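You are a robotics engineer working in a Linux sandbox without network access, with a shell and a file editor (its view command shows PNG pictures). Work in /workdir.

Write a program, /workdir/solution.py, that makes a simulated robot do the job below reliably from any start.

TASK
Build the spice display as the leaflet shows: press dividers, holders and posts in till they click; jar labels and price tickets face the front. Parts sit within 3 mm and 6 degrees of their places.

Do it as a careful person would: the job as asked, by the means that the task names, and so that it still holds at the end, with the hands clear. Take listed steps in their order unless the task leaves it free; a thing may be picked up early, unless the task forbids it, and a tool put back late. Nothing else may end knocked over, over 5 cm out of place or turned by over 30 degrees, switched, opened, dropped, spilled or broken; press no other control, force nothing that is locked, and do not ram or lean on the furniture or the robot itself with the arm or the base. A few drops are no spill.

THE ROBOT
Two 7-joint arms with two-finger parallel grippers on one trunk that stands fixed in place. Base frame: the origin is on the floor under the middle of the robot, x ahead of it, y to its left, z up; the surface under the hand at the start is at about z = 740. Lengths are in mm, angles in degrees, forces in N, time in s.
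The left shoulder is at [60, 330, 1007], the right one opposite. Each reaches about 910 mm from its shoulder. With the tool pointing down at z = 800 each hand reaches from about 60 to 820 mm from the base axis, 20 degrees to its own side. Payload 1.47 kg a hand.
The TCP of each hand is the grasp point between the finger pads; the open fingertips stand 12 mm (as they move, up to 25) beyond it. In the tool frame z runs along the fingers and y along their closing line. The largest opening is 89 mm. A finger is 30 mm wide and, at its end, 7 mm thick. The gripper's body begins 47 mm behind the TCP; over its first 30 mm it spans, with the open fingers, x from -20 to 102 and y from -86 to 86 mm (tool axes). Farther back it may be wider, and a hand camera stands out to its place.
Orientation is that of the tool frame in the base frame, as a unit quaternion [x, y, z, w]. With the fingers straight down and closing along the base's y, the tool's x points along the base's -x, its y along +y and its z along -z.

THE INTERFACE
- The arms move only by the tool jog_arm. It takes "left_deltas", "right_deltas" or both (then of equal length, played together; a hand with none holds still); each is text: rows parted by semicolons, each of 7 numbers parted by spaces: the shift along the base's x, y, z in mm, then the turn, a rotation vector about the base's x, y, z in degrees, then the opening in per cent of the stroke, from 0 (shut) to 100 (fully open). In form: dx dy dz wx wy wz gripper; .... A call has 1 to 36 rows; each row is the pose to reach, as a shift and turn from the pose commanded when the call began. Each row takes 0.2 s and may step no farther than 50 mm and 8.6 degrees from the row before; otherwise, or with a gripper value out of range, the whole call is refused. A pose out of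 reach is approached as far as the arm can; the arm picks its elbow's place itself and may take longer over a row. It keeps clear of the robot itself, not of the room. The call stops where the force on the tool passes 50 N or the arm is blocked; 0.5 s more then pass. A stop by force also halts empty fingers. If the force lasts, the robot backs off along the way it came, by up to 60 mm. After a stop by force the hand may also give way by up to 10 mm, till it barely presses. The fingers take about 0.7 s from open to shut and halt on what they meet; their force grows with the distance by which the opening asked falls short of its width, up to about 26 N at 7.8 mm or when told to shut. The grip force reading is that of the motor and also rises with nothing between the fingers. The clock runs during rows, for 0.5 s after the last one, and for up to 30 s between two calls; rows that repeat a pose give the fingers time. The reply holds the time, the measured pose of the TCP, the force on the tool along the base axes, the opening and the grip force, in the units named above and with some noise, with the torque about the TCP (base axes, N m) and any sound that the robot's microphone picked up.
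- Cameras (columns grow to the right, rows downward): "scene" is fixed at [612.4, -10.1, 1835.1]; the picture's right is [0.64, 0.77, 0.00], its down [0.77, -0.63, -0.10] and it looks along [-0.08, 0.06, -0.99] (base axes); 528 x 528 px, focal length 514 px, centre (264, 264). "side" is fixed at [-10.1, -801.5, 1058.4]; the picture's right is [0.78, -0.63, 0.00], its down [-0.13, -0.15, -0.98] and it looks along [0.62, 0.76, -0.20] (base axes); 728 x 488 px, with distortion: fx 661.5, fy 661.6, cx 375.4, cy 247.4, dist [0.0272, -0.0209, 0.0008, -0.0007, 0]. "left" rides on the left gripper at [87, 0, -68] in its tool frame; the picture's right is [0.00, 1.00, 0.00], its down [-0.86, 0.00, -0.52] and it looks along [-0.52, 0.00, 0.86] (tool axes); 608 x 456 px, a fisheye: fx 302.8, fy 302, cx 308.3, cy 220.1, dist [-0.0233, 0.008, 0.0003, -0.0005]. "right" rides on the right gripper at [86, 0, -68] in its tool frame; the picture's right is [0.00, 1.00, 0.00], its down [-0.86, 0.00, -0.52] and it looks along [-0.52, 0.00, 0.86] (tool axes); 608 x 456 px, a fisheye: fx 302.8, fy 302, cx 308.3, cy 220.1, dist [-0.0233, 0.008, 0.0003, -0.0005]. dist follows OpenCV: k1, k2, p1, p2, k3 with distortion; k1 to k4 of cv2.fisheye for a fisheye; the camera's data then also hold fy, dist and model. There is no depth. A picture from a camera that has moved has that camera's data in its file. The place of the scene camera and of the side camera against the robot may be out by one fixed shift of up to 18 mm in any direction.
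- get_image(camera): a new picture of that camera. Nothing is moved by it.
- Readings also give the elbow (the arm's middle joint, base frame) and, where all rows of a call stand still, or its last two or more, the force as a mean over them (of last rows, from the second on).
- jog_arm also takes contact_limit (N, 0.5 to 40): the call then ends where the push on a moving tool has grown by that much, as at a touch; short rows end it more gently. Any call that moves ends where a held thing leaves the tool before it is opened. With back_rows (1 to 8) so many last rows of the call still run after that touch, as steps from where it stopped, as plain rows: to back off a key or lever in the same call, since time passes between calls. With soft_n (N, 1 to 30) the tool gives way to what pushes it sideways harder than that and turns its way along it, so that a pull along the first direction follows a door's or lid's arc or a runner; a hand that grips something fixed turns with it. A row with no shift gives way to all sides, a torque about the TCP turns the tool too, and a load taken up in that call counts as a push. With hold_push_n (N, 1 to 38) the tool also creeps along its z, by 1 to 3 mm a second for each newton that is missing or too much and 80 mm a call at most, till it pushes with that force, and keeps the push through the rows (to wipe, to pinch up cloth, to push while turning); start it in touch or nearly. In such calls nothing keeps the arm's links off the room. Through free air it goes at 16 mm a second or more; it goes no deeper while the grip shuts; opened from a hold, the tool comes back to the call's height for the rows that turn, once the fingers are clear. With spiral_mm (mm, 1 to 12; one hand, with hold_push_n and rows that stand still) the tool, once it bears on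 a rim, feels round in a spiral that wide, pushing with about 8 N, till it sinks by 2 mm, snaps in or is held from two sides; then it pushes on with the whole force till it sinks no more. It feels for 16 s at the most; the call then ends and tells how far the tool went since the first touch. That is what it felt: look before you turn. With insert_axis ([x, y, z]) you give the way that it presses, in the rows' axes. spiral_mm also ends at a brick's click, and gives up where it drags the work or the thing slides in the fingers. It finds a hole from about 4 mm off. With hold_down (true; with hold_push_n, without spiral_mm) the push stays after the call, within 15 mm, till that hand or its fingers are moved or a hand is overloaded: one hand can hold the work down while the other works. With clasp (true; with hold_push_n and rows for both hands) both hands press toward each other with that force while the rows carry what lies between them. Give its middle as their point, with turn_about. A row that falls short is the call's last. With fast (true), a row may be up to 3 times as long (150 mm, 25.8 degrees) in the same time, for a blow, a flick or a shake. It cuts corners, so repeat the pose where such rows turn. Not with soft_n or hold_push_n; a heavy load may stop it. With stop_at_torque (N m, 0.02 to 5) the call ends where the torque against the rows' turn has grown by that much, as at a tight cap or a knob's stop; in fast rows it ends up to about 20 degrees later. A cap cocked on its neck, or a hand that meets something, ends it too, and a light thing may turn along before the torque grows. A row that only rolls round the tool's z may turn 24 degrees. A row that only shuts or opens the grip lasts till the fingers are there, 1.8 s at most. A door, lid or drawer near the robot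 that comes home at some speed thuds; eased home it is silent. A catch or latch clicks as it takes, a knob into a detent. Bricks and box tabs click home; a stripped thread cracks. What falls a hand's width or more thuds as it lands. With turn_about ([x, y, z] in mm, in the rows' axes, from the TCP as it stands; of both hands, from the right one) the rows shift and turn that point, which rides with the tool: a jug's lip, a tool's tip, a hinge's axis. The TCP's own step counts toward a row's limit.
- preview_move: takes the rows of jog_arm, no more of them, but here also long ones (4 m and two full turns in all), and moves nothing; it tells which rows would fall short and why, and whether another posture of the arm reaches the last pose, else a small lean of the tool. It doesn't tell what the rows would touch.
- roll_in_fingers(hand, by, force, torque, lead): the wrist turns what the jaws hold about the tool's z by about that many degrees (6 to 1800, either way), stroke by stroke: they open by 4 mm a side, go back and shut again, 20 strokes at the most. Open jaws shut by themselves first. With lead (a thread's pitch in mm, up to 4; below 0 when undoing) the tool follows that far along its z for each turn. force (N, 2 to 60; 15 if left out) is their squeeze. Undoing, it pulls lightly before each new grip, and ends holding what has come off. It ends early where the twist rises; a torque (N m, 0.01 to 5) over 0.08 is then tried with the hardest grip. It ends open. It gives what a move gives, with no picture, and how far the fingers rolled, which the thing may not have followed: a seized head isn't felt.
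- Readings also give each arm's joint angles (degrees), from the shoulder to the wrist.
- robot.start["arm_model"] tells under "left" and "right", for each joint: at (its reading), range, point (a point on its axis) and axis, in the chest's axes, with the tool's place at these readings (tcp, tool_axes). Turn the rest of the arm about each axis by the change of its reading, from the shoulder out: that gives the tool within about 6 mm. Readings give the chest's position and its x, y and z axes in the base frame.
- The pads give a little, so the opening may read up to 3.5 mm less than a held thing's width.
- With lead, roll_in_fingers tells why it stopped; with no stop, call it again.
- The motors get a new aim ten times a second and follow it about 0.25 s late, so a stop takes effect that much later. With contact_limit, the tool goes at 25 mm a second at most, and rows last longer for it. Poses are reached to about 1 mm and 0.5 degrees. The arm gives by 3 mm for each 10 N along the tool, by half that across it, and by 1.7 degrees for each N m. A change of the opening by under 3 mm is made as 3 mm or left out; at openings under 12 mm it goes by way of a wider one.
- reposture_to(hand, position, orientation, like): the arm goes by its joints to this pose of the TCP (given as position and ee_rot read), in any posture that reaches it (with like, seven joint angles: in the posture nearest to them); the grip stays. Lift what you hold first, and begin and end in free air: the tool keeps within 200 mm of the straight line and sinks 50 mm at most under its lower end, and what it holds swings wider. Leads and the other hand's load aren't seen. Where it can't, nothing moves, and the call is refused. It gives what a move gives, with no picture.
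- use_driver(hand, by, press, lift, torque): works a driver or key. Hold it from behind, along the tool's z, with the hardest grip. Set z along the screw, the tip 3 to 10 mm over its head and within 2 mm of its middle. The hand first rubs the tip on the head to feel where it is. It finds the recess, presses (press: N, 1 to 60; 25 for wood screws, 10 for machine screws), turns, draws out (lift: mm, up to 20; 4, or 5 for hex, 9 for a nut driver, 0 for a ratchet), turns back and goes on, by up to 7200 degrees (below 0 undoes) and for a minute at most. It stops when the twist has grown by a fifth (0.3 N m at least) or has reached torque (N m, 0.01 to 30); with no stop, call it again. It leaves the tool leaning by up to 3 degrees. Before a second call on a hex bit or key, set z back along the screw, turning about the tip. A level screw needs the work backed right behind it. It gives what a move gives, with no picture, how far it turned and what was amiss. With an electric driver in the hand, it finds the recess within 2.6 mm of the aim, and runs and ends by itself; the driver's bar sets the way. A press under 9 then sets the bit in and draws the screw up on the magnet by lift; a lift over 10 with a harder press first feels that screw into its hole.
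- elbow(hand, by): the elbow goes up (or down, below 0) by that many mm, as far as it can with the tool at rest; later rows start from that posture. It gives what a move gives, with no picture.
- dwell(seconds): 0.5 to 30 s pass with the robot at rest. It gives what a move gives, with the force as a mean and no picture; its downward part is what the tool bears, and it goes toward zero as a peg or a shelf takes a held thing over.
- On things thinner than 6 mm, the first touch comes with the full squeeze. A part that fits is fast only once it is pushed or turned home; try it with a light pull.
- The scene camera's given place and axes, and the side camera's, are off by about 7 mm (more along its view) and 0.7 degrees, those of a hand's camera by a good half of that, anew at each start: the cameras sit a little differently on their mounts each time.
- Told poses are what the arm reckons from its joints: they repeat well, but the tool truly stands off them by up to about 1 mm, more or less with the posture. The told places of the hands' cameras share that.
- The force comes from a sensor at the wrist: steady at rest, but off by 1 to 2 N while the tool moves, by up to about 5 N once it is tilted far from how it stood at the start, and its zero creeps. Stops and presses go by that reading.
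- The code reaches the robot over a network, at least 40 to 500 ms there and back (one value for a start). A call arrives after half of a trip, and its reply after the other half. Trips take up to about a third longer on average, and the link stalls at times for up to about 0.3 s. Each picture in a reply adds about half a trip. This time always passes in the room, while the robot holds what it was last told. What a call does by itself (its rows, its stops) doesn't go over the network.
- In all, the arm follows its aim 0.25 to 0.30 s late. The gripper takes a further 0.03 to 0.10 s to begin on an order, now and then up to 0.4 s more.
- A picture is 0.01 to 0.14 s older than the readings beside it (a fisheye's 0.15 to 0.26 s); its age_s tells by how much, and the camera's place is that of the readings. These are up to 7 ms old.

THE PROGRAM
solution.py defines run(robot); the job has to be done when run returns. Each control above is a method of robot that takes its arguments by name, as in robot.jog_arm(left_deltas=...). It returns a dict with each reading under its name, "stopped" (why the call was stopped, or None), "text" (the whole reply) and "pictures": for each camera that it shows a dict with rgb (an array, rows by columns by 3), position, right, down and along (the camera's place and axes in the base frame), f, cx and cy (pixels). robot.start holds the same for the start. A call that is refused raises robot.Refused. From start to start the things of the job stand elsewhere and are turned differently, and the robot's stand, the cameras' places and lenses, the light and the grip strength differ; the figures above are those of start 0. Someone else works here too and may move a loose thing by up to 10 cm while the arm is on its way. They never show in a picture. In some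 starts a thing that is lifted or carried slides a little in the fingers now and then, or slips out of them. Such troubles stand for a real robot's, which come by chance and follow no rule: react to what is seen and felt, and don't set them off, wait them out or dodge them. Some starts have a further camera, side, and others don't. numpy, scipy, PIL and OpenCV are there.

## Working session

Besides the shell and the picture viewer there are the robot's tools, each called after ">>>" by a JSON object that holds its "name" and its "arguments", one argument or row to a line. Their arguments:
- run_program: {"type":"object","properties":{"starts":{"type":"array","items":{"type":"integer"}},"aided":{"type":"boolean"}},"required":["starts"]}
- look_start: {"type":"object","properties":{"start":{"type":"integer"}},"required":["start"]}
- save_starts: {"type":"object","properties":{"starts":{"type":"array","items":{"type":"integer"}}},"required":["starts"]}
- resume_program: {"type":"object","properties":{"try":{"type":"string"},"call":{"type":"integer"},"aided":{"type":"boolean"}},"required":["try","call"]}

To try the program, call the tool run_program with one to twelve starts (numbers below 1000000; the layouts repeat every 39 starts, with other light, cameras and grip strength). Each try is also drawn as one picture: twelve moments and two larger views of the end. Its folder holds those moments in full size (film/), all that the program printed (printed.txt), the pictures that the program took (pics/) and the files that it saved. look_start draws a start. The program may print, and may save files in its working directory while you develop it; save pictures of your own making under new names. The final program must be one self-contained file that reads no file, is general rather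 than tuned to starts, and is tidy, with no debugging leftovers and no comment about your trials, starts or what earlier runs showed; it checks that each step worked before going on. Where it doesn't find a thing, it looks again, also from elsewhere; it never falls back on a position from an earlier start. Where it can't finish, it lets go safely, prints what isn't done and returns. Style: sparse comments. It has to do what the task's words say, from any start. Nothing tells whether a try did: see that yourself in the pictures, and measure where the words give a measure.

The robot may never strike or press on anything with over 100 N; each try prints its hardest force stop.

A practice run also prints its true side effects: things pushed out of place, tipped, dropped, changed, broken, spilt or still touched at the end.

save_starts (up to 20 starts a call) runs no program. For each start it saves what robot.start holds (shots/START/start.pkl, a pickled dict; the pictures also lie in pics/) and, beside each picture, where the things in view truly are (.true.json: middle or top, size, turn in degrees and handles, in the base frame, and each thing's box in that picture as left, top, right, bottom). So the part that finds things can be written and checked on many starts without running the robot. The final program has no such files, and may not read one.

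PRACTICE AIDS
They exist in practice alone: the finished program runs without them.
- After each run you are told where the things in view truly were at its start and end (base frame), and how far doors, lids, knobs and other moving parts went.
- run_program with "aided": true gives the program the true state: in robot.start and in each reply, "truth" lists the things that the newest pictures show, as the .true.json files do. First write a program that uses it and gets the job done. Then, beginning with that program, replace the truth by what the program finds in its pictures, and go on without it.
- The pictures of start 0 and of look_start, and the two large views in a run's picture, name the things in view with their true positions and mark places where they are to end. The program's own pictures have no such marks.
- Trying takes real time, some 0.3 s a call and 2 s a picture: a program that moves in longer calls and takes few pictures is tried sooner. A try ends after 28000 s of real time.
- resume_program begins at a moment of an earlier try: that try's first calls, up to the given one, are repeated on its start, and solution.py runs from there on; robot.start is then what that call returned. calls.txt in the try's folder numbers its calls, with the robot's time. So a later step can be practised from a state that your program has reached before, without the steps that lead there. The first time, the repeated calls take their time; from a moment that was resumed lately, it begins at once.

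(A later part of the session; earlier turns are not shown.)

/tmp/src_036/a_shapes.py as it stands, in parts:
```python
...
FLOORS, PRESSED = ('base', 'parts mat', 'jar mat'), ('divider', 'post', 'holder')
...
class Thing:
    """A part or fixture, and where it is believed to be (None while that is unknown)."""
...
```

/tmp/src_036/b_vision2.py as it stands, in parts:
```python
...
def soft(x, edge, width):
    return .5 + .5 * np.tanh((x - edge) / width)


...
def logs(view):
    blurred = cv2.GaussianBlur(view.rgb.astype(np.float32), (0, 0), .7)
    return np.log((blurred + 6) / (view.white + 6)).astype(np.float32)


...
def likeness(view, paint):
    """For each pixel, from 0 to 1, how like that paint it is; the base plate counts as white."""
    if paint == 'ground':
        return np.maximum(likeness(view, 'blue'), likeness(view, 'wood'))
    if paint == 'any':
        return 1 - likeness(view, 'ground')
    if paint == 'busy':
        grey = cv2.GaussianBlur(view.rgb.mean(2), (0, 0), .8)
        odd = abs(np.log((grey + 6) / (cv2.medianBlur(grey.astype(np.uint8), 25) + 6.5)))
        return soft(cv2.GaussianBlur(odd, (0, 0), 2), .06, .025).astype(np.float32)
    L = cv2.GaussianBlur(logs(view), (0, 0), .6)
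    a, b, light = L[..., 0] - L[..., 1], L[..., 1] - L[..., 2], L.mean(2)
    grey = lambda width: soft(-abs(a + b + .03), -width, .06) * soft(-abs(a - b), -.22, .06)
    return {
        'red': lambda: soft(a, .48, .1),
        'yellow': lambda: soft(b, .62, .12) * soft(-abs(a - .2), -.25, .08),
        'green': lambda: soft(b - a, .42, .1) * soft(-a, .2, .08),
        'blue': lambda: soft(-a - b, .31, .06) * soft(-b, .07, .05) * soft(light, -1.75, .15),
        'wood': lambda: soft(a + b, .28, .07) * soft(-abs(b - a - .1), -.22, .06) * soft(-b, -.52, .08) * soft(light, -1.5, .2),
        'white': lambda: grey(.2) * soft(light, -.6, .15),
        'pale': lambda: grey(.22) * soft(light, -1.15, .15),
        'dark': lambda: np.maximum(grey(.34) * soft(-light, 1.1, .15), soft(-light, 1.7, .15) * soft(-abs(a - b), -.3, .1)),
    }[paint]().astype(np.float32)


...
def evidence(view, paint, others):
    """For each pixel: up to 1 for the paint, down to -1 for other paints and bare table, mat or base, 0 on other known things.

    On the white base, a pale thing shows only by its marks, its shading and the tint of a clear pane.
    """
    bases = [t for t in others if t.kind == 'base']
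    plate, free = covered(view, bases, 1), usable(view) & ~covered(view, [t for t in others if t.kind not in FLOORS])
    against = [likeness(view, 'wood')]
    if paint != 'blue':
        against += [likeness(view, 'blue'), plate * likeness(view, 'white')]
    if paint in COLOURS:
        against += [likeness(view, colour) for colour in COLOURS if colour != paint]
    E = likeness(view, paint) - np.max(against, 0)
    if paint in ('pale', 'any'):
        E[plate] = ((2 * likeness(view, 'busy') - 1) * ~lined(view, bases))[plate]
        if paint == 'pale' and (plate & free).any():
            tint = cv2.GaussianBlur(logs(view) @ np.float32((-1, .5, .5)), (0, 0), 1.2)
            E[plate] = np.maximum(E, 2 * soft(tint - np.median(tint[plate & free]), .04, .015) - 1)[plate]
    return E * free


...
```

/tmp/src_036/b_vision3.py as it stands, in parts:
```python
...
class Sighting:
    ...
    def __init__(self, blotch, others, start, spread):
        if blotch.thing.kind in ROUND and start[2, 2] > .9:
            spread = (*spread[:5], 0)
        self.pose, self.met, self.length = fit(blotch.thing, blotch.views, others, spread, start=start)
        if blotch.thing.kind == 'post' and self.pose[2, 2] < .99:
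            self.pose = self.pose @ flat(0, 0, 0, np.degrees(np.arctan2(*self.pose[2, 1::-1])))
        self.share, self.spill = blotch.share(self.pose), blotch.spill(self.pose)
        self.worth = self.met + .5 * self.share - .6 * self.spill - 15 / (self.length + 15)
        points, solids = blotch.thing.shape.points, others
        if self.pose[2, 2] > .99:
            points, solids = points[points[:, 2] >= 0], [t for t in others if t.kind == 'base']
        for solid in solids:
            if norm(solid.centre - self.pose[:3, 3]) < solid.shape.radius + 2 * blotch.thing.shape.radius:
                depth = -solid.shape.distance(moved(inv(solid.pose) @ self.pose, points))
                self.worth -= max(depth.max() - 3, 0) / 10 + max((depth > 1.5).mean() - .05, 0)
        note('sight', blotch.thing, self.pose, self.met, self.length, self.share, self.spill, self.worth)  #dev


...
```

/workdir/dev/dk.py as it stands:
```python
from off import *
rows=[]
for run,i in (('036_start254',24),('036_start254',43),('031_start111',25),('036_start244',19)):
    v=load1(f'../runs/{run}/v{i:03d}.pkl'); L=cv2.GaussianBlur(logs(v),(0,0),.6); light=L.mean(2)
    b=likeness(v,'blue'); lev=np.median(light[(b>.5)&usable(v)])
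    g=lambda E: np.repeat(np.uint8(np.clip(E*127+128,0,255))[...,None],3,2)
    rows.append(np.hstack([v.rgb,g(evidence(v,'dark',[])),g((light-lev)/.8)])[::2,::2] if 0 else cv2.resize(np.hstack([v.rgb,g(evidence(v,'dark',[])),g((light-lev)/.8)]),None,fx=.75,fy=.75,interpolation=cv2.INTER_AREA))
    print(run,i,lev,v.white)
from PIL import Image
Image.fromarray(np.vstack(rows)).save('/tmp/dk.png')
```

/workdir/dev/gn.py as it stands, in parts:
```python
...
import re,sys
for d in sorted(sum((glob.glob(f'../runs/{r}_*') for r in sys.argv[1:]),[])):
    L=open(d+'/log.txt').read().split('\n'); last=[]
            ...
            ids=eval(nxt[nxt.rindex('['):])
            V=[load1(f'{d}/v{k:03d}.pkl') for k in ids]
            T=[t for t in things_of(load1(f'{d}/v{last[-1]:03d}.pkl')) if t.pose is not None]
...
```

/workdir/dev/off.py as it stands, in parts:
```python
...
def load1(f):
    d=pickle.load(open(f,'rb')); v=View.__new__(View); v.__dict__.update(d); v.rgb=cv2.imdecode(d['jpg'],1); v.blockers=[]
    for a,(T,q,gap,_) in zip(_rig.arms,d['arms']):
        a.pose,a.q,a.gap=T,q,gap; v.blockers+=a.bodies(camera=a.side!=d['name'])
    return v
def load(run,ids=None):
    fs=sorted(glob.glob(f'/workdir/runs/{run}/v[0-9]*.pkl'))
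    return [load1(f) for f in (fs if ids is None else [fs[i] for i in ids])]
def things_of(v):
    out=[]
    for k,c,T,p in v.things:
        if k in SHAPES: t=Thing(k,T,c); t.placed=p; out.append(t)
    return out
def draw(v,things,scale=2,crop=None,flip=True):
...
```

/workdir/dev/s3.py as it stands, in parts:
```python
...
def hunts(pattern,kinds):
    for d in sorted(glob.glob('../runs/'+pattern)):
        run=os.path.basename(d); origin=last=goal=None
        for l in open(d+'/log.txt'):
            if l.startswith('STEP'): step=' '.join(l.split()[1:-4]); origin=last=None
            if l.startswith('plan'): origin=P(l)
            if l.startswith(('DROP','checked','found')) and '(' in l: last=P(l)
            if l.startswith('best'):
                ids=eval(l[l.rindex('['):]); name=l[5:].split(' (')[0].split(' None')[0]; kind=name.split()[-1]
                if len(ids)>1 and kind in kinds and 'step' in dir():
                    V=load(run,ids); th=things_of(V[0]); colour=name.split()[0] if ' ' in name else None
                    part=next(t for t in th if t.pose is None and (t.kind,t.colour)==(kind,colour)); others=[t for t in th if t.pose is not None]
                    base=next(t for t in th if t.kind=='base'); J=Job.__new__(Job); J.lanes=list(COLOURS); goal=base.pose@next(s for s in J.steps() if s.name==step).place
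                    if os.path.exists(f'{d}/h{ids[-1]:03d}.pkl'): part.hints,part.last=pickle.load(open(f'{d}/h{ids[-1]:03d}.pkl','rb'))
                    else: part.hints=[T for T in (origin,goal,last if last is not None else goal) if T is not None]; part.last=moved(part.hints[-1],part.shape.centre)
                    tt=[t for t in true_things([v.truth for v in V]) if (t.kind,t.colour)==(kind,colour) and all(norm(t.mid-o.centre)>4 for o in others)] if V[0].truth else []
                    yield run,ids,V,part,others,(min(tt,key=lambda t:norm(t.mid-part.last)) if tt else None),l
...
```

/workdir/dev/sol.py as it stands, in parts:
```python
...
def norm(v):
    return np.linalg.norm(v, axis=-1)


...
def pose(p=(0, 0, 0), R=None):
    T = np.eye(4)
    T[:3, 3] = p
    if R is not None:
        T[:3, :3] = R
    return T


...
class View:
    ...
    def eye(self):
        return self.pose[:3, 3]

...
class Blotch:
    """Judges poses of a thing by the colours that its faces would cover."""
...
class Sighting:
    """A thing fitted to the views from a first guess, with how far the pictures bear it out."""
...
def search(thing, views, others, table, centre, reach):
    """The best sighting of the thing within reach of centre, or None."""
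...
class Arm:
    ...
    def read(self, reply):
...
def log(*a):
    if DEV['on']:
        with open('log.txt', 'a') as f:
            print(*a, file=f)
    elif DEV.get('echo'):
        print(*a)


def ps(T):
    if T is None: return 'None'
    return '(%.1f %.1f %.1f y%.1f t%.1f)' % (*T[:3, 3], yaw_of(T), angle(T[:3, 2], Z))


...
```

View /tmp/dk.png

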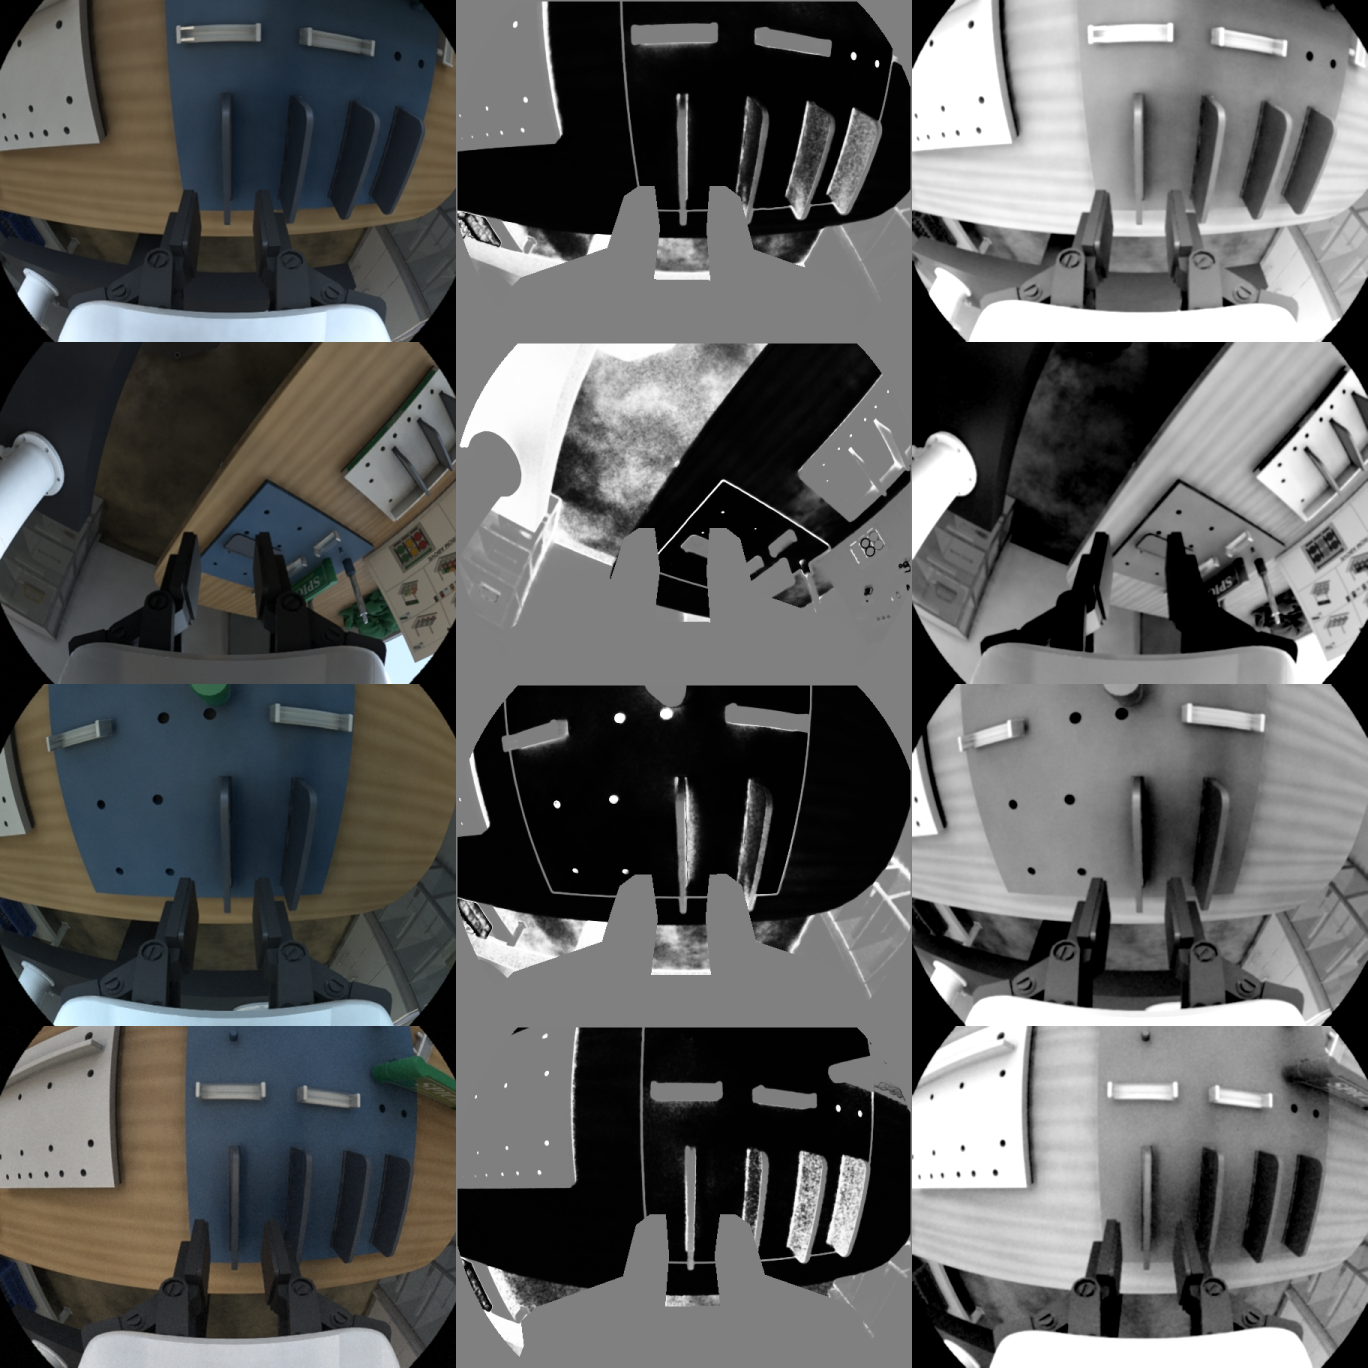

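```bash
cd /workdir; grep -n "'dark'" src/*.py | cut -c1-220; cp solution.py /tmp/sol_before.py; python3 - <<'E'
import sys; sys.path.insert(0,'/tmp'); from ed import sub
sub('src/b_vision2.py',"""    E = likeness(view, paint) - np.max(against, 0)
""","""    own = likeness(view, paint)
    if paint == 'dark' and (mat := free & (against[1] > .5)).sum() > 1500:
        # Dark plastic is about as light as the mat on top, and on its sides mirrors the mat's blue, but darker.
        shade = logs(view).mean(2) - np.median(logs(view)[mat].mean(1))
        own = np.maximum(own, likeness(view, 'grey') * soft(-shade, -.15, .1) * ~plate)
        against[1] = against[1] * soft(shade, -.3, .1)
    E = own - np.max(against, 0)
""")
sub('src/b_vision2.py',"""        'white': lambda""","""        'grey': lambda: grey(.3),
        'white': lambda""")
E
python3 dev/build.py >/dev/null; cd dev; python3 dk.py; grep -H "^best divider\|^best post" ../runs/0{28,31,34,36}*/log.txt | wc -l;  grep -H "^found divider\|^found post" ../runs/0{28,31,34,36}*/log.txt | cut -c9-
```

```text
src/a_shapes.py:203:PAINTS = {'base': 'white', 'parts mat': 'blue', 'jar mat': 'blue', 'leaflet': 'pale', 'divider': 'dark', 'post': 'any',
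src/b_vision2.py:37:        'dark': lambda: np.maximum(grey(.34) * soft(-light, 1.1, .15), soft(-light, 1.7, .15) * soft(-abs(a - b), -.3, .1)),
036_start254 24 -1.0444325 [136. 138. 137.]
036_start254 43 -0.6828889 [136. 138. 137.]
031_start111 25 -0.85769534 [147. 156. 152.]
036_start244 19 -0.7891543 [147. 146. 144.]
78
028_start92/log.txt:found divider (521.2 -204.1 758.5 y-0.8 t0.0) 1.13
031_start112/log.txt:found divider (467.8 -164.6 752.4 y-0.3 t0.3) 1.1
031_start84/log.txt:found divider (468.8 -165.6 752.3 y0.1 t0.2) 1.09
034_start201/log.txt:found divider (482.7 -109.4 756.2 y177.7 t90.0) 1.01
034_start201/log.txt:found divider (468.5 -217.8 751.5 y-0.1 t0.3) 1.11
034_start201/log.txt:found post (637.3 228.0 767.3 y-1.8 t0.1) 1.0
034_start201/log.txt:found post (636.0 80.5 758.6 y46.0 t0.1) 1.13
034_start204/log.txt:found divider (518.5 -166.2 751.3 y-0.1 t0.1) 1.07
034_start204/log.txt:found post (686.5 240.4 758.7 y-28.5 t0.2) 1.08
034_start204/log.txt:found post (686.6 80.2 758.7 y30.7 t0.1) 1.07
034_start207/log.txt:found divider (467.5 -262.3 752.1 y0.1 t0.1) 1.11
034_start210/log.txt:found divider (518.4 -161.9 750.8 y-0.3 t0.6) 1.05
034_start210/log.txt:found divider (517.8 -264.7 743.3 y-0.5 t0.9) 1.02
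034_start210/log.txt:found divider (597.8 4.0 761.2 y-179.8 t92.7) 1.04
034_start210/log.txt:found divider (518.0 -317.1 751.3 y-0.2 t0.1) 1.05
034_start216/log.txt:found divider (560.7 196.9 760.5 y-0.3 t0.0) 1.19
034_start216/log.txt:found post (666.4 -249.7 762.2 y-25.7 t0.1) 0.93
034_start219/log.txt:found divider (478.3 -176.7 759.2 y-0.2 t0.0) 1.12
034_start219/log.txt:found divider (490.4 -187.7 759.1 y-0.3 t0.0) 1.14
034_start222/log.txt:found divider (511.1 131.1 759.5 y-0.2 t0.1) 1.15
034_start225/log.txt:found divider (559.9 -19.4 758.9 y0.1 t0.2) 1.16
036_start236/log.txt:found divider (568.5 -262.1 751.0 y-0.1 t0.4) 1.15
036_start238/log.txt:found divider (428.3 -238.1 757.2 y11.5 t90.0) 1.08
036_start238/log.txt:found divider (421.1 -229.5 754.6 y11.6 t91.7) 1.16
036_start238/log.txt:found divider (419.1 -226.5 757.2 y12.7 t90.0) 1.1
036_start238/log.txt:found divider (417.3 -224.0 755.6 y8.0 t92.2) 1.17
036_start238/log.txt:found divider (402.9 -210.1 755.1 y8.0 t89.9) 1.04
036_start238/log.txt:found divider (510.6 30.3 760.4 y-0.1 t0.7) 1.2
036_start241/log.txt:found divider (560.6 88.9 759.1 y0.1 t0.3) 1.11
036_start241/log.txt:found divider (468.7 -318.4 751.2 y-0.1 t0.5) 1.14
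036_start244/log.txt:found divider (517.7 -265.1 751.6 y-0.2 t0.2) 1.04
036_start244/log.txt:found post (685.9 -20.3 759.2 y-0.0 t0.2) 0.98
036_start252/log.txt:found divider (559.8 -11.4 759.1 y-0.2 t0.1) 1.14
036_start252/log.txt:found divider (559.8 -69.4 758.9 y-0.1 t0.6) 1.17
036_start252/log.txt:found divider (559.7 -127.4 759.1 y-0.1 t0.1) 1.14
036_start252/log.txt:found post (654.2 -214.7 753.5 y-87.4 t84.4) 0.97
036_start252/log.txt:found post (422.6 -354.9 758.1 y-120.3 t90.0) 1.02
036_start252/log.txt:found post (505.1 -146.1 763.9 y179.6 t90.0) 0.92
036_start252/log.txt:found post (653.7 -295.4 761.1 y14.1 t0.1) 0.89
036_start254/log.txt:found divider (469.0 -211.7 752.2 y-0.3 t0.3) 1.06
036_start254/log.txt:found divider (469.0 -263.6 752.5 y0.3 t0.6) 0.97
036_start254/log.txt:found divider (354.3 -183.0 748.0 y89.9 t0.1) 0.92
036_start254/log.txt:found divider (560.8 -18.7 760.1 y0.2 t0.2) 1.17
036_start254/log.txt:found post (424.5 -262.4 775.3 y116.9 t98.7) 0.8
036_start259/log.txt:found divider (519.5 -417.4 751.8 y-0.7 t0.1) 1.09
036_start265/log.txt:found post (586.5 240.5 759.7 y-22.3 t0.1) 1.05
036_start270/log.txt:found post (687.3 190.1 758.2 y-26.4 t0.2) 1.06
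```

View /tmp/dk.png

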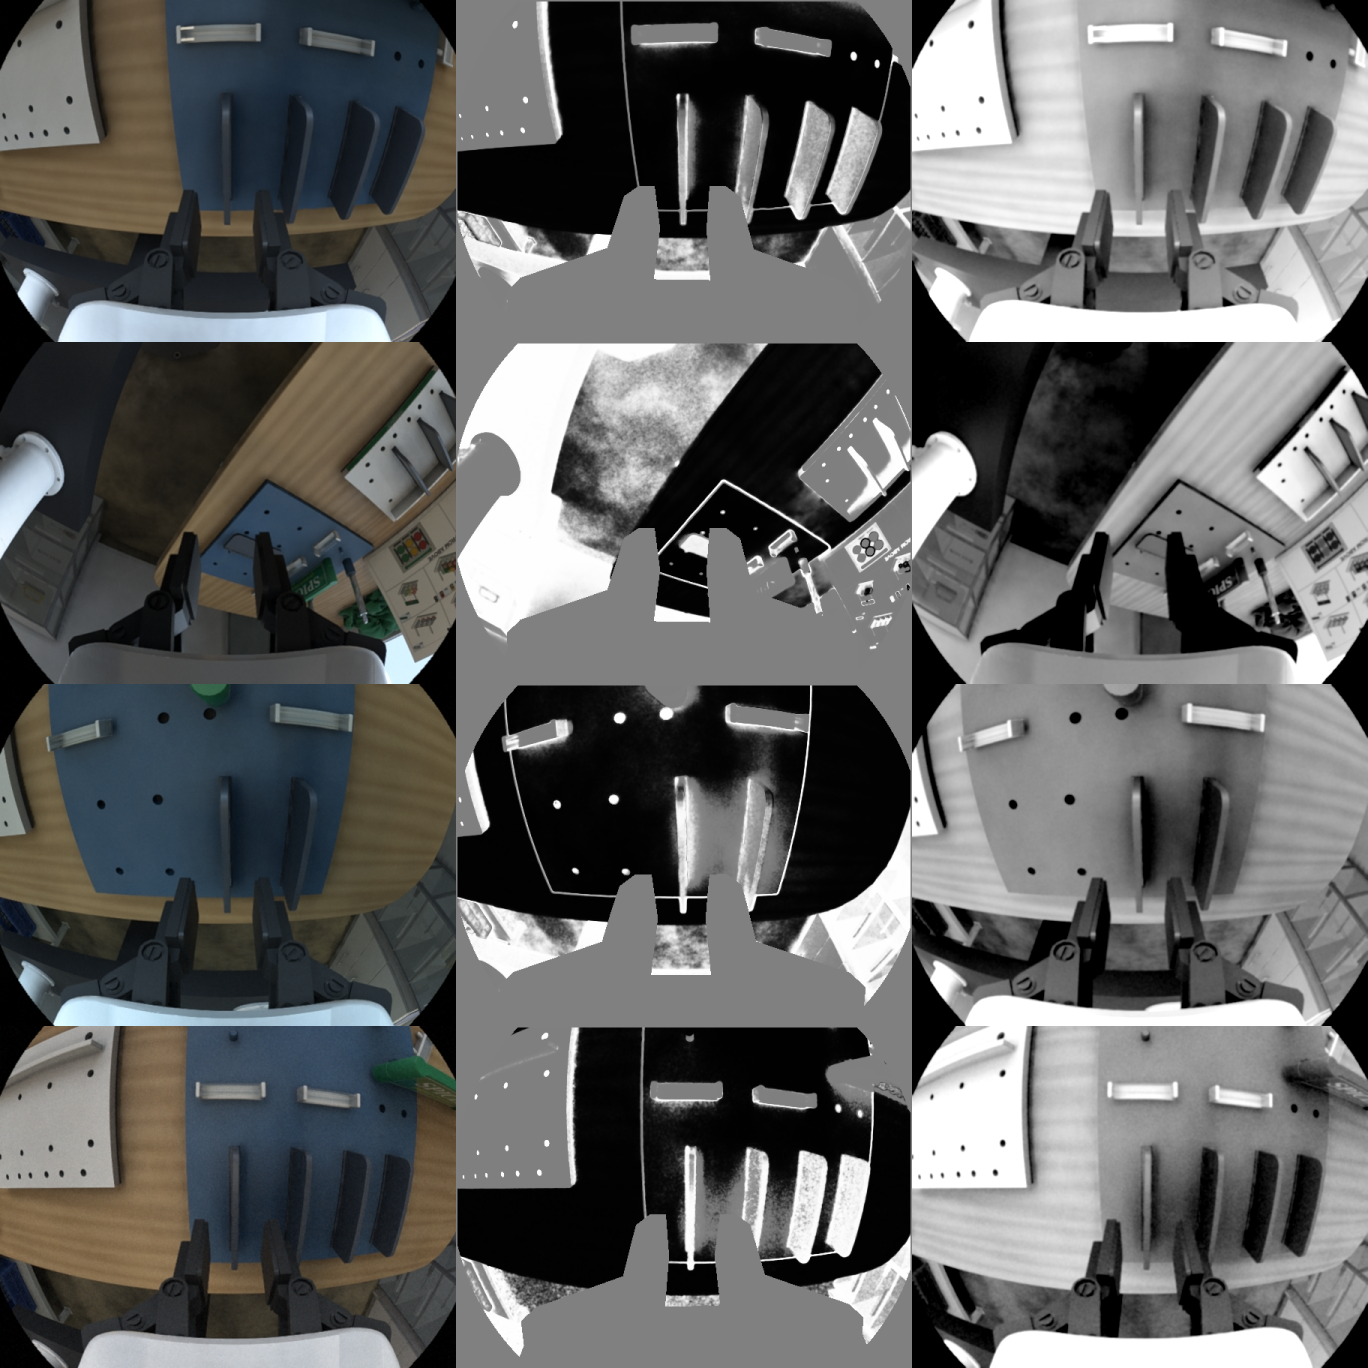

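```bash
cd /workdir/dev; cat > rs.py <<'E'
from off import *
import re,sys,time
jobs=[]
for d in sorted(sum((glob.glob(f'../runs/{r}_*') for r in ('028','031','034','036')),[])):
    for l in open(d+'/log.txt').read().split('\n'):
        if l.startswith('best divider'): jobs.append((d,l))
for d,l in jobs[int(sys.argv[1])::2]:
    ids=eval(l[l.rindex('['):])
    V=[load1(f'{d}/v{k:03d}.pkl') for k in ids]
    T=things_of(V[-1])
    if ids[-1]<19: continue
    hints,last=pickle.load(open(f'{d}/h{ids[-1]:03d}.pkl','rb'))
    lost=[t for t in T if t.kind=='divider' and t.pose is None]
    part=lost[0] if lost else min((t for t in T if t.kind=='divider'),key=lambda t:norm(t.centre-last) if len(ids)>1 else norm(t.centre-V[0].eye))
    if len(ids)==1 and not lost and norm(part.centre-last)>3: continue
    others=[t for t in T if t.pose is not None and t is not part]
    part.hints=hints
    if len(ids)>1:
        v=V[0]; ax=v.pose[:3,2]; c=v.eye+ax*(v.table+30-v.eye[2])/ax[2]; 
        if norm((c-last)[:2])<120: c=np.r_[last[:2],v.table+30]
        reach=220
    else: c,reach=last,130
    f=search(part,V,others,V[0].table,c,reach)
    print(d[8:],l[13:],'=>',f and (ps(f.pose),round(f.worth,2)),flush=True)
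E
(timeout 400 python3 rs.py 0 > /tmp/rs0 2>&1 &  timeout 400 python3 rs.py 1 > /tmp/rs1 2>&1; wait); sort /tmp/rs0 /tmp/rs1 | sed 's/np.float64//' | cut -c1-190
```

```text
028_start92 (521.2 -204.1 758.5 y-0.8 t0.0) 1.13 [22, 23, 24, 25] => ('(521.2 -204.2 758.5 y-0.8 t0.0)', (1.19))
031_start112 (467.8 -164.6 752.4 y-0.3 t0.3) 1.1 [23, 24, 25, 26] => ('(467.6 -164.6 752.2 y-0.3 t0.3)', (1.14))
031_start84 (468.8 -165.6 752.3 y0.1 t0.2) 1.09 [29, 30, 31, 32] => ('(468.6 -165.8 752.3 y0.1 t0.3)', (1.14))
034_start201 (468.5 -217.8 751.5 y-0.1 t0.3) 1.11 [37, 38, 39, 40] => ('(468.6 -217.8 751.6 y-0.0 t0.4)', (1.15))
034_start201 (482.7 -109.4 756.2 y177.7 t90.0) 1.01 [25, 26, 27, 28] => ('(482.7 -109.4 756.2 y177.7 t90.0)', (1.1))
034_start204 (518.5 -166.2 751.3 y-0.1 t0.1) 1.07 [24, 25, 26, 27] => ('(518.5 -166.2 751.4 y-0.1 t0.2)', (1.09))
034_start207 (467.5 -262.3 752.1 y0.1 t0.1) 1.11 [20, 21, 22, 23] => ('(467.7 -263.4 744.3 y-0.1 t2.1)', (1.15))
034_start210 (517.8 -264.7 743.3 y-0.5 t0.9) 1.02 [35, 36, 37, 38] => ('(518.1 -265.0 743.3 y-0.5 t0.6)', (1.1))
034_start210 (518.0 -317.1 751.3 y-0.2 t0.1) 1.05 [50, 51, 52, 53] => ('(517.9 -317.1 751.2 y-0.1 t0.5)', (1.11))
034_start210 (518.4 -161.9 750.8 y-0.3 t0.6) 1.05 [20, 21, 22, 23] => ('(518.4 -162.2 743.1 y-0.1 t0.3)', (1.13))
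034_start210 (597.8 4.0 761.2 y-179.8 t92.7) 1.04 [40, 41, 42, 43] => ('(597.7 4.0 761.3 y-179.9 t92.8)', (1.01))
034_start216 (560.7 196.9 760.5 y-0.3 t0.0) 1.19 [21, 22, 23, 24] => ('(560.6 196.9 760.7 y-0.2 t0.2)', (1.19))
034_start219 (478.3 -176.7 759.2 y-0.2 t0.0) 1.12 [20, 21, 22, 23] => ('(478.3 -176.7 759.2 y-0.3 t0.0)', (1.13))
034_start219 (490.4 -187.7 759.1 y-0.3 t0.0) 1.14 [28, 29, 30, 31] => ('(490.4 -187.7 759.1 y-0.3 t0.0)', (1.17))
034_start222 (511.1 131.1 759.5 y-0.2 t0.1) 1.15 [26, 27, 28, 29] => ('(510.9 131.2 759.9 y-0.3 t0.1)', (1.15))
034_start225 (559.9 -19.4 758.9 y0.1 t0.2) 1.16 [28, 29, 30, 31] => ('(559.9 -19.4 759.4 y0.1 t0.6)', (1.16))
036_start236 (568.5 -262.1 751.0 y-0.1 t0.4) 1.15 [19, 20, 21, 22] => ('(568.5 -262.1 751.0 y-0.1 t0.4)', (1.16))
036_start238 (402.9 -210.1 755.1 y8.0 t89.9) 1.04 [39, 40, 41, 42] => ('(402.9 -210.1 755.2 y8.5 t89.9)', (1.15))
036_start238 (417.3 -224.0 755.6 y8.0 t92.2) 1.17 [35, 36, 37, 38] => ('(417.2 -224.0 755.6 y7.6 t92.2)', (1.22))
036_start238 (419.1 -226.5 757.2 y12.7 t90.0) 1.1 [31, 32, 33, 34] => ('(419.1 -226.5 757.2 y12.7 t90.0)', (1.15))
036_start238 (421.1 -229.5 754.6 y11.6 t91.7) 1.16 [27, 28, 29, 30] => ('(421.2 -229.5 754.9 y11.6 t91.6)', (1.2))
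036_start238 (428.3 -238.1 757.2 y11.5 t90.0) 1.08 [23, 24, 25, 26] => ('(428.5 -238.1 757.2 y11.4 t90.0)', (1.11))
036_start238 (510.6 30.3 760.4 y-0.1 t0.7) 1.2 [50, 51, 52, 53] => ('(510.6 31.1 761.0 y-0.3 t0.5)', (1.11))
036_start241 (468.7 -318.4 751.2 y-0.1 t0.5) 1.14 [32, 33, 34, 35] => ('(468.8 -316.4 743.4 y-180.0 t4.3)', (1.18))
036_start241 (560.6 88.9 759.1 y0.1 t0.3) 1.11 [23, 24, 25, 26] => ('(560.4 89.1 759.6 y0.1 t0.2)', (1.11))
036_start244 (517.7 -265.1 751.6 y-0.2 t0.2) 1.04 [26, 27, 28, 29] => ('(517.7 -265.1 751.6 y-0.2 t0.2)', (1.07))
036_start252 (559.7 -127.4 759.1 y-0.1 t0.1) 1.14 [35, 36, 37, 38] => ('(559.8 -127.4 759.5 y-0.2 t0.1)', (1.14))
036_start252 (559.8 -11.4 759.1 y-0.2 t0.1) 1.14 [23, 24, 25, 26] => ('(559.9 -11.5 758.6 y-0.3 t0.1)', (1.15))
036_start252 (559.8 -69.4 758.9 y-0.1 t0.6) 1.17 [29, 30, 31, 32] => ('(559.8 -69.5 758.6 y-0.3 t0.4)', (1.16))
036_start254 (341.9 -197.4 722.6 y-91.3 t67.0) 0.67 [42, 43, 44, 45] => ('(342.1 -200.0 723.2 y-90.8 t66.6)', (0.67))
036_start254 (343.6 -202.5 730.3 y-107.2 t62.2) 0.62 [50, 51, 52, 53] => ('(468.7 -309.1 754.5 y-179.8 t89.7)', (1.2))
036_start254 (343.7 -108.9 739.7 y89.8 t9.5) 0.59 [58, 59, 60, 61] => ('(468.0 -309.6 755.1 y-179.8 t92.1)', (1.23))
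036_start254 (344.0 -200.5 721.6 y-89.9 t73.4) 0.68 [54, 55, 56, 57] => ('(344.0 -200.4 721.7 y-89.5 t72.9)', (0.67))
036_start254 (344.1 -204.2 721.1 y-89.9 t73.2) 0.67 [46, 47, 48, 49] => ('(344.1 -198.4 721.4 y-89.5 t73.4)', (0.67))
036_start254 (469.0 -211.7 752.2 y-0.3 t0.3) 1.06 [20, 21, 22, 23] => ('(468.9 -211.7 752.2 y-0.2 t0.4)', (1.13))
036_start254 (469.0 -263.6 752.5 y0.3 t0.6) 0.97 [28, 29, 30, 31] => ('(469.0 -263.7 752.3 y0.3 t0.1)', (1.14))
036_start254 (560.8 -18.7 760.1 y0.2 t0.2) 1.17 [36, 37, 38, 39] => ('(560.7 -18.5 760.6 y0.2 t0.4)', (1.17))
036_start254 (608.8 -591.5 735.8 y-0.9 t55.1) 0.73 [66, 67, 68, 69] => ('(468.4 -309.3 755.6 y180.0 t92.3)', (1.21))
036_start254 None None [20] => ('(348.5 -388.9 748.2 y91.7 t0.0)', (0.46))
036_start254 None None [28, 29, 30, 31] => ('(468.9 -263.7 752.3 y0.3 t0.4)', (1.14))
036_start254 None None [28, 29, 30, 31] => ('(469.0 -263.7 752.3 y0.3 t0.1)', (1.14))
```

```bash
cd /workdir/dev; grep -n "'divider'" ../src/a_shapes.py | cut -c1-250; cat > rs2.py <<'E'
from off import *
from PIL import Image
rows=[]
for d,ids,a,b in (('034_start207',[20,21,22,23],(467.5,-262.3,752.1),(467.7,-263.4,744.3)),('034_start210',[20,21,22,23],(518.4,-161.9,750.8),(518.4,-162.2,743.1))):
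    V=[load1(f'../runs/{d}/v{k:03d}.pkl') for k in ids]
    T=things_of(V[-1]); others=[t for t in T if t.pose is not None]; part=Thing('divider')
    bl=Blotch(part,V,others)
    for p in (a,b):
        s=Sighting(bl,others,pose(p),(2,2,1,1,1,2)); print(d,ps(s.pose),np.round([s.met,s.share,s.spill,s.length,s.worth],2))
        rows.append(np.hstack([cv2.resize(draw(v,[Thing('divider',s.pose)],3,(np.add(p,(0,0,15)),80)),(400,320)) for v in V]))
Image.fromarray(np.vstack(rows)).save('/tmp/dk.png')
E
python3 rs2.py
```

```text
202:FLOORS, PRESSED = ('base', 'parts mat', 'jar mat'), ('divider', 'post', 'holder')
203:PAINTS = {'base': 'white', 'parts mat': 'blue', 'jar mat': 'blue', 'leaflet': 'pale', 'divider': 'dark', 'post': 'any',
223:    'divider': Shape([Prism(divider_outline(), -2.35, 2.35, axis=1), box(50, 4.6, (0, .5))]
034_start207 (467.5 -262.3 752.1 y0.1 t0.0) [   0.72    0.84    0.   2068.94    1.13]
034_start207 (467.6 -262.2 744.3 y-0.1 t0.3) [  0.76   0.8    0.   850.27   1.14]
034_start210 (518.4 -162.0 751.0 y-0.2 t0.3) [   0.67    0.83    0.01 2278.39    1.07]
034_start210 (518.4 -162.3 743.1 y-0.1 t0.3) [  0.77   0.76   0.01 856.95   1.12]
```

View /tmp/dk.png

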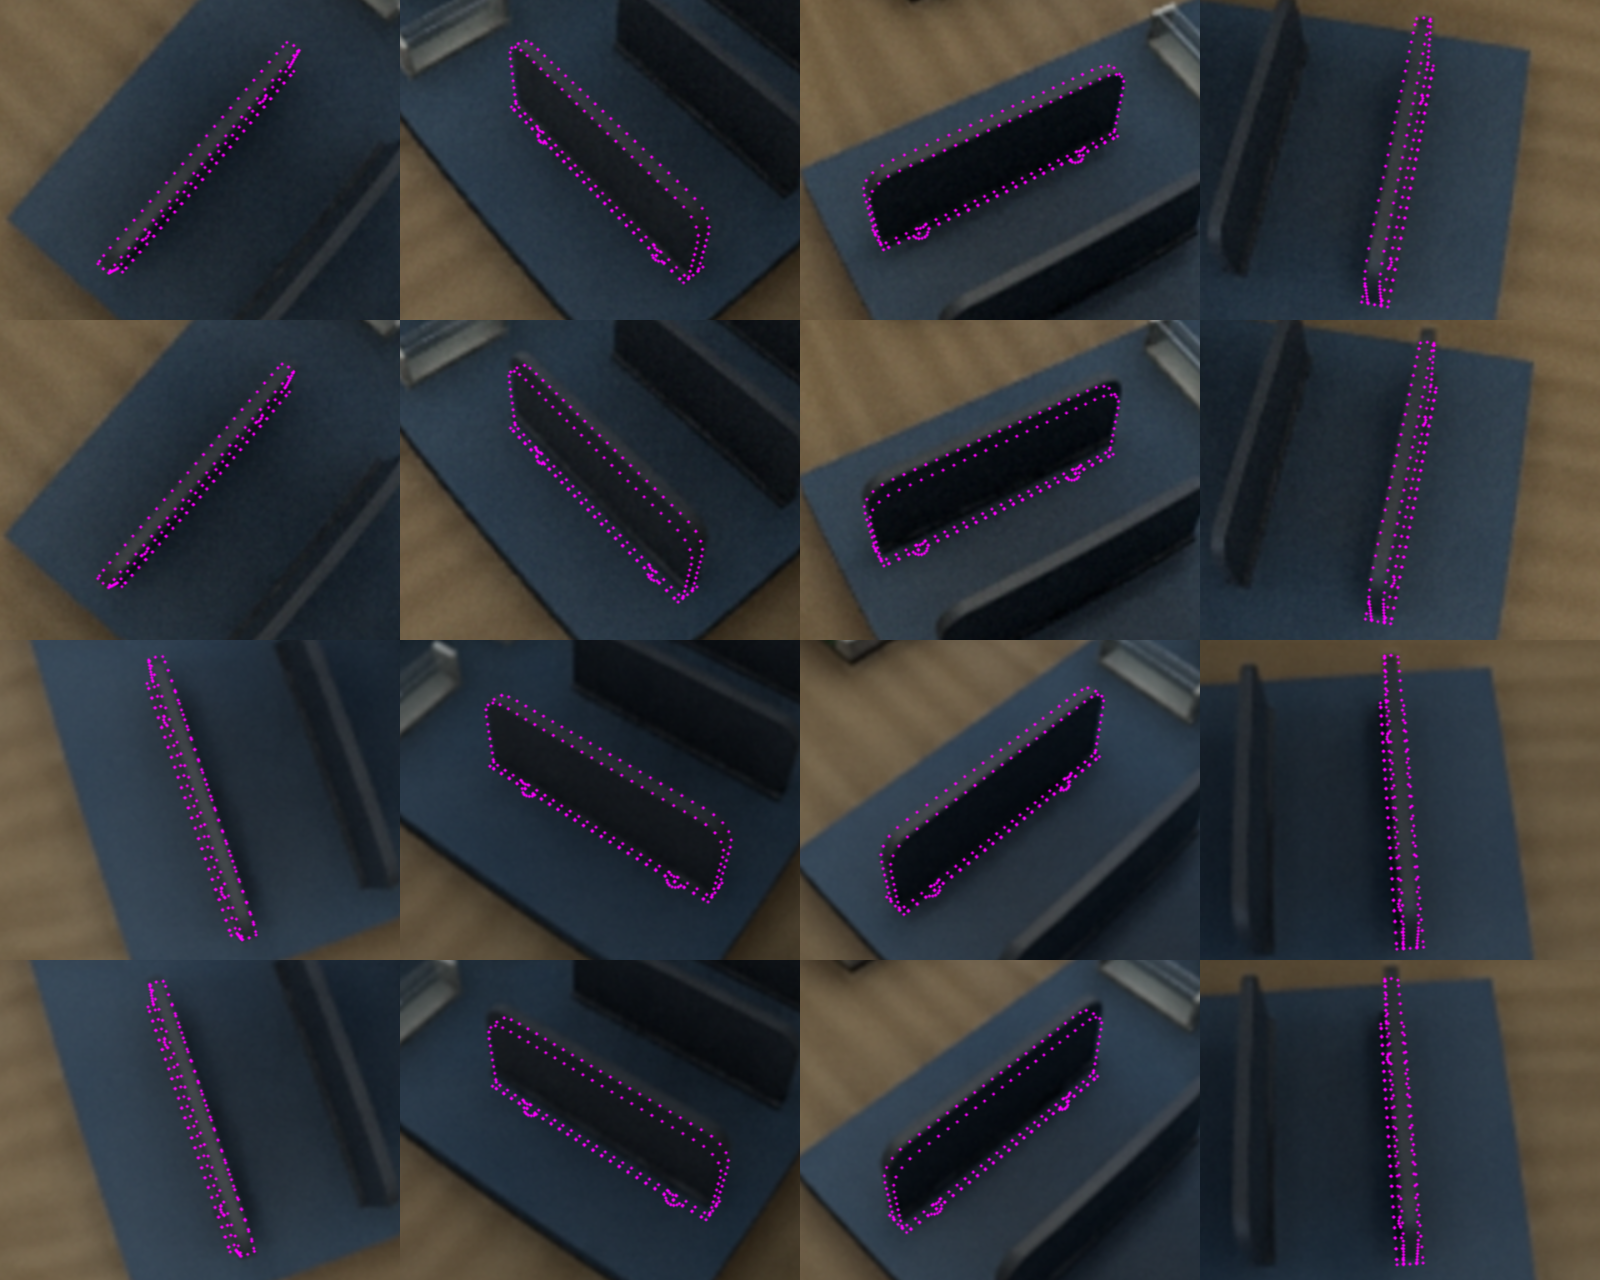

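```bash
cd /workdir; grep -n "mat'" src/a_shapes.py | cut -c1-260; python3 - <<'E'
import sys; sys.path.insert(0,'/tmp'); from ed import sub
sub('src/b_vision3.py',"""            points, solids = points[points[:, 2] >= 0], [t for t in others if t.kind == 'base']
""","""            floors = FLOORS if blotch.thing.kind in PRESSED else ('base',)
            points, solids = points[points[:, 2] >= 0], [t for t in others if t.kind in floors]
""")
E
python3 dev/build.py >/dev/null; cd dev; python3 rs2.py;  sed -i "s/    ids=eval/    if not re.search('201|207|210|241|254|219',d): continue\n    ids=eval/" rs.py; (timeout 400 python3 rs.py 0 > /tmp/rs0 2>&1 &  timeout 400 python3 rs.py 1 > /tmp/rs1 2>&1; wait); sort /tmp/rs0 /tmp/rs1 | sed 's/np.float64//' | cut -c1-190
```

```text
202:FLOORS, PRESSED = ('base', 'parts mat', 'jar mat'), ('divider', 'post', 'holder')
203:PAINTS = {'base': 'white', 'parts mat': 'blue', 'jar mat': 'blue', 'leaflet': 'pale', 'divider': 'dark', 'post': 'any',
220:    'parts mat': Shape([box(145, 120, (-12, 0))] + [rod(10.5, 0, 34, x, y) for x, y, _ in MAT_POSTS], 8),
221:    'jar mat': Shape([box(145, 120, (-12, 0))] + [box((x - 1, x + 1), 110, (0, 10)) for x in (-103, -97)], 8),
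034_start207 (467.5 -262.3 752.1 y0.1 t0.0) [   0.72    0.84    0.   2068.94    1.13]
034_start207 (467.6 -262.2 744.3 y-0.1 t0.3) [  0.76   0.8    0.   850.27   0.73]
034_start210 (518.4 -162.0 751.0 y-0.2 t0.3) [   0.67    0.83    0.01 2278.39    1.07]
034_start210 (518.4 -162.3 743.1 y-0.1 t0.3) [  0.77   0.76   0.01 856.95   0.59]
034_start201 (468.5 -217.8 751.5 y-0.1 t0.3) 1.11 [37, 38, 39, 40] => ('(468.6 -217.8 751.5 y-0.0 t0.4)', (1.15))
034_start201 (482.7 -109.4 756.2 y177.7 t90.0) 1.01 [25, 26, 27, 28] => ('(482.4 -110.2 755.4 y177.5 t92.6)', (1.17))
034_start207 (467.5 -262.3 752.1 y0.1 t0.1) 1.11 [20, 21, 22, 23] => ('(467.7 -262.3 752.1 y0.2 t0.1)', (1.13))
034_start210 (517.8 -264.7 743.3 y-0.5 t0.9) 1.02 [35, 36, 37, 38] => ('(518.1 -265.2 751.1 y-0.6 t0.2)', (1.02))
034_start210 (518.0 -317.1 751.3 y-0.2 t0.1) 1.05 [50, 51, 52, 53] => ('(518.0 -317.2 751.2 y-0.1 t0.6)', (1.1))
034_start210 (518.4 -161.9 750.8 y-0.3 t0.6) 1.05 [20, 21, 22, 23] => ('(518.4 -161.9 751.0 y-0.2 t0.4)', (1.08))
034_start210 (597.8 4.0 761.2 y-179.8 t92.7) 1.04 [40, 41, 42, 43] => ('(597.7 4.0 761.2 y-179.8 t92.8)', (1.01))
034_start219 (478.3 -176.7 759.2 y-0.2 t0.0) 1.12 [20, 21, 22, 23] => ('(478.3 -176.7 759.2 y-0.2 t0.0)', (1.13))
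034_start219 (490.4 -187.7 759.1 y-0.3 t0.0) 1.14 [28, 29, 30, 31] => ('(490.4 -187.7 759.1 y-0.3 t0.0)', (1.17))
036_start241 (468.7 -318.4 751.2 y-0.1 t0.5) 1.14 [32, 33, 34, 35] => ('(468.7 -318.4 750.9 y-0.1 t0.3)', (1.16))
036_start241 (560.6 88.9 759.1 y0.1 t0.3) 1.11 [23, 24, 25, 26] => ('(560.3 89.1 759.6 y0.1 t0.2)', (1.11))
036_start254 (327.0 -166.1 796.8 y-32.7 t90.2) 0.5 [82, 83, 84, 85] => ('(345.2 -182.5 740.5 y92.0 t12.8)', (0.62))
036_start254 (341.9 -197.4 722.6 y-91.3 t67.0) 0.67 [42, 43, 44, 45] => ('(342.2 -185.6 723.4 y-91.2 t66.9)', (0.67))
036_start254 (342.1 -197.5 722.3 y-90.9 t66.3) 0.73 [94, 95, 96, 97] => ('(342.1 -197.6 722.5 y-90.5 t66.5)', (0.73))
036_start254 (343.0 -164.3 723.3 y-89.6 t69.8) 0.67 [62, 63, 64, 65] => ('(340.4 -201.1 716.2 y-90.1 t69.3)', (0.57))
036_start254 (343.6 -202.5 730.3 y-107.2 t62.2) 0.62 [50, 51, 52, 53] => ('(468.7 -309.1 754.5 y179.9 t89.6)', (1.2))
036_start254 (343.7 -108.9 739.7 y89.8 t9.5) 0.59 [58, 59, 60, 61] => ('(468.1 -309.2 755.6 y-179.8 t92.2)', (1.23))
036_start254 (344.0 -198.1 720.6 y-89.7 t77.3) 0.68 [98, 99, 100, 101] => ('(344.1 -200.6 720.8 y-90.4 t76.4)', (0.68))
036_start254 (344.0 -200.5 721.6 y-89.9 t73.4) 0.68 [54, 55, 56, 57] => ('(344.0 -200.5 721.6 y-89.9 t73.2)', (0.68))
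036_start254 (344.1 -201.5 723.2 y-90.1 t72.6) 0.6 [78, 79, 80, 81] => ('(344.1 -197.2 723.2 y-90.1 t72.7)', (0.58))
036_start254 (344.1 -204.2 721.1 y-89.9 t73.2) 0.67 [46, 47, 48, 49] => ('(344.1 -203.2 721.3 y-89.5 t73.4)', (0.67))
036_start254 (344.7 -180.2 741.2 y88.3 t8.8) 0.57 [102, 103, 104, 105] => ('(468.8 -309.3 754.3 y-179.9 t90.1)', (1.21))
036_start254 (348.9 -226.9 790.1 y163.9 t90.0) 0.76 [74, 75, 76, 77] => ('(344.7 -180.8 738.9 y91.9 t4.6)', (0.45))
036_start254 (438.8 614.0 741.3 y1.1 t6.1) 0.79 [86, 87, 88, 89] => ('(490.5 614.6 740.4 y-179.8 t5.8)', (0.76))
036_start254 (441.2 663.2 798.7 y-62.3 t99.9) 0.32 [90, 91, 92, 93] => ('(541.6 746.3 743.7 y98.0 t78.7)', (0.36))
036_start254 (469.0 -211.7 752.2 y-0.3 t0.3) 1.06 [20, 21, 22, 23] => ('(469.0 -211.7 752.2 y-0.2 t0.3)', (1.13))
036_start254 (469.0 -263.6 752.5 y0.3 t0.6) 0.97 [28, 29, 30, 31] => ('(469.0 -263.7 752.3 y0.3 t0.1)', (1.14))
036_start254 (560.8 -18.7 760.1 y0.2 t0.2) 1.17 [36, 37, 38, 39] => ('(560.7 -18.6 760.7 y0.2 t0.2)', (1.17))
036_start254 (608.8 -591.5 735.8 y-0.9 t55.1) 0.73 [66, 67, 68, 69] => ('(468.7 -309.4 755.8 y179.8 t92.4)', (1.21))
036_start254 (613.9 -590.2 735.8 y0.0 t67.8) 0.66 [70, 71, 72, 73] => ('(351.8 -187.5 743.5 y74.4 t10.7)', (0.76))
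036_start254 None None [20] => ('(348.5 -388.9 748.2 y91.8 t0.0)', (0.47))
036_start254 None None [28, 29, 30, 31] => ('(469.0 -263.7 752.3 y0.3 t0.1)', (1.14))
036_start254 None None [28, 29, 30, 31] => ('(469.0 -263.7 752.3 y0.3 t0.1)', (1.14))
```

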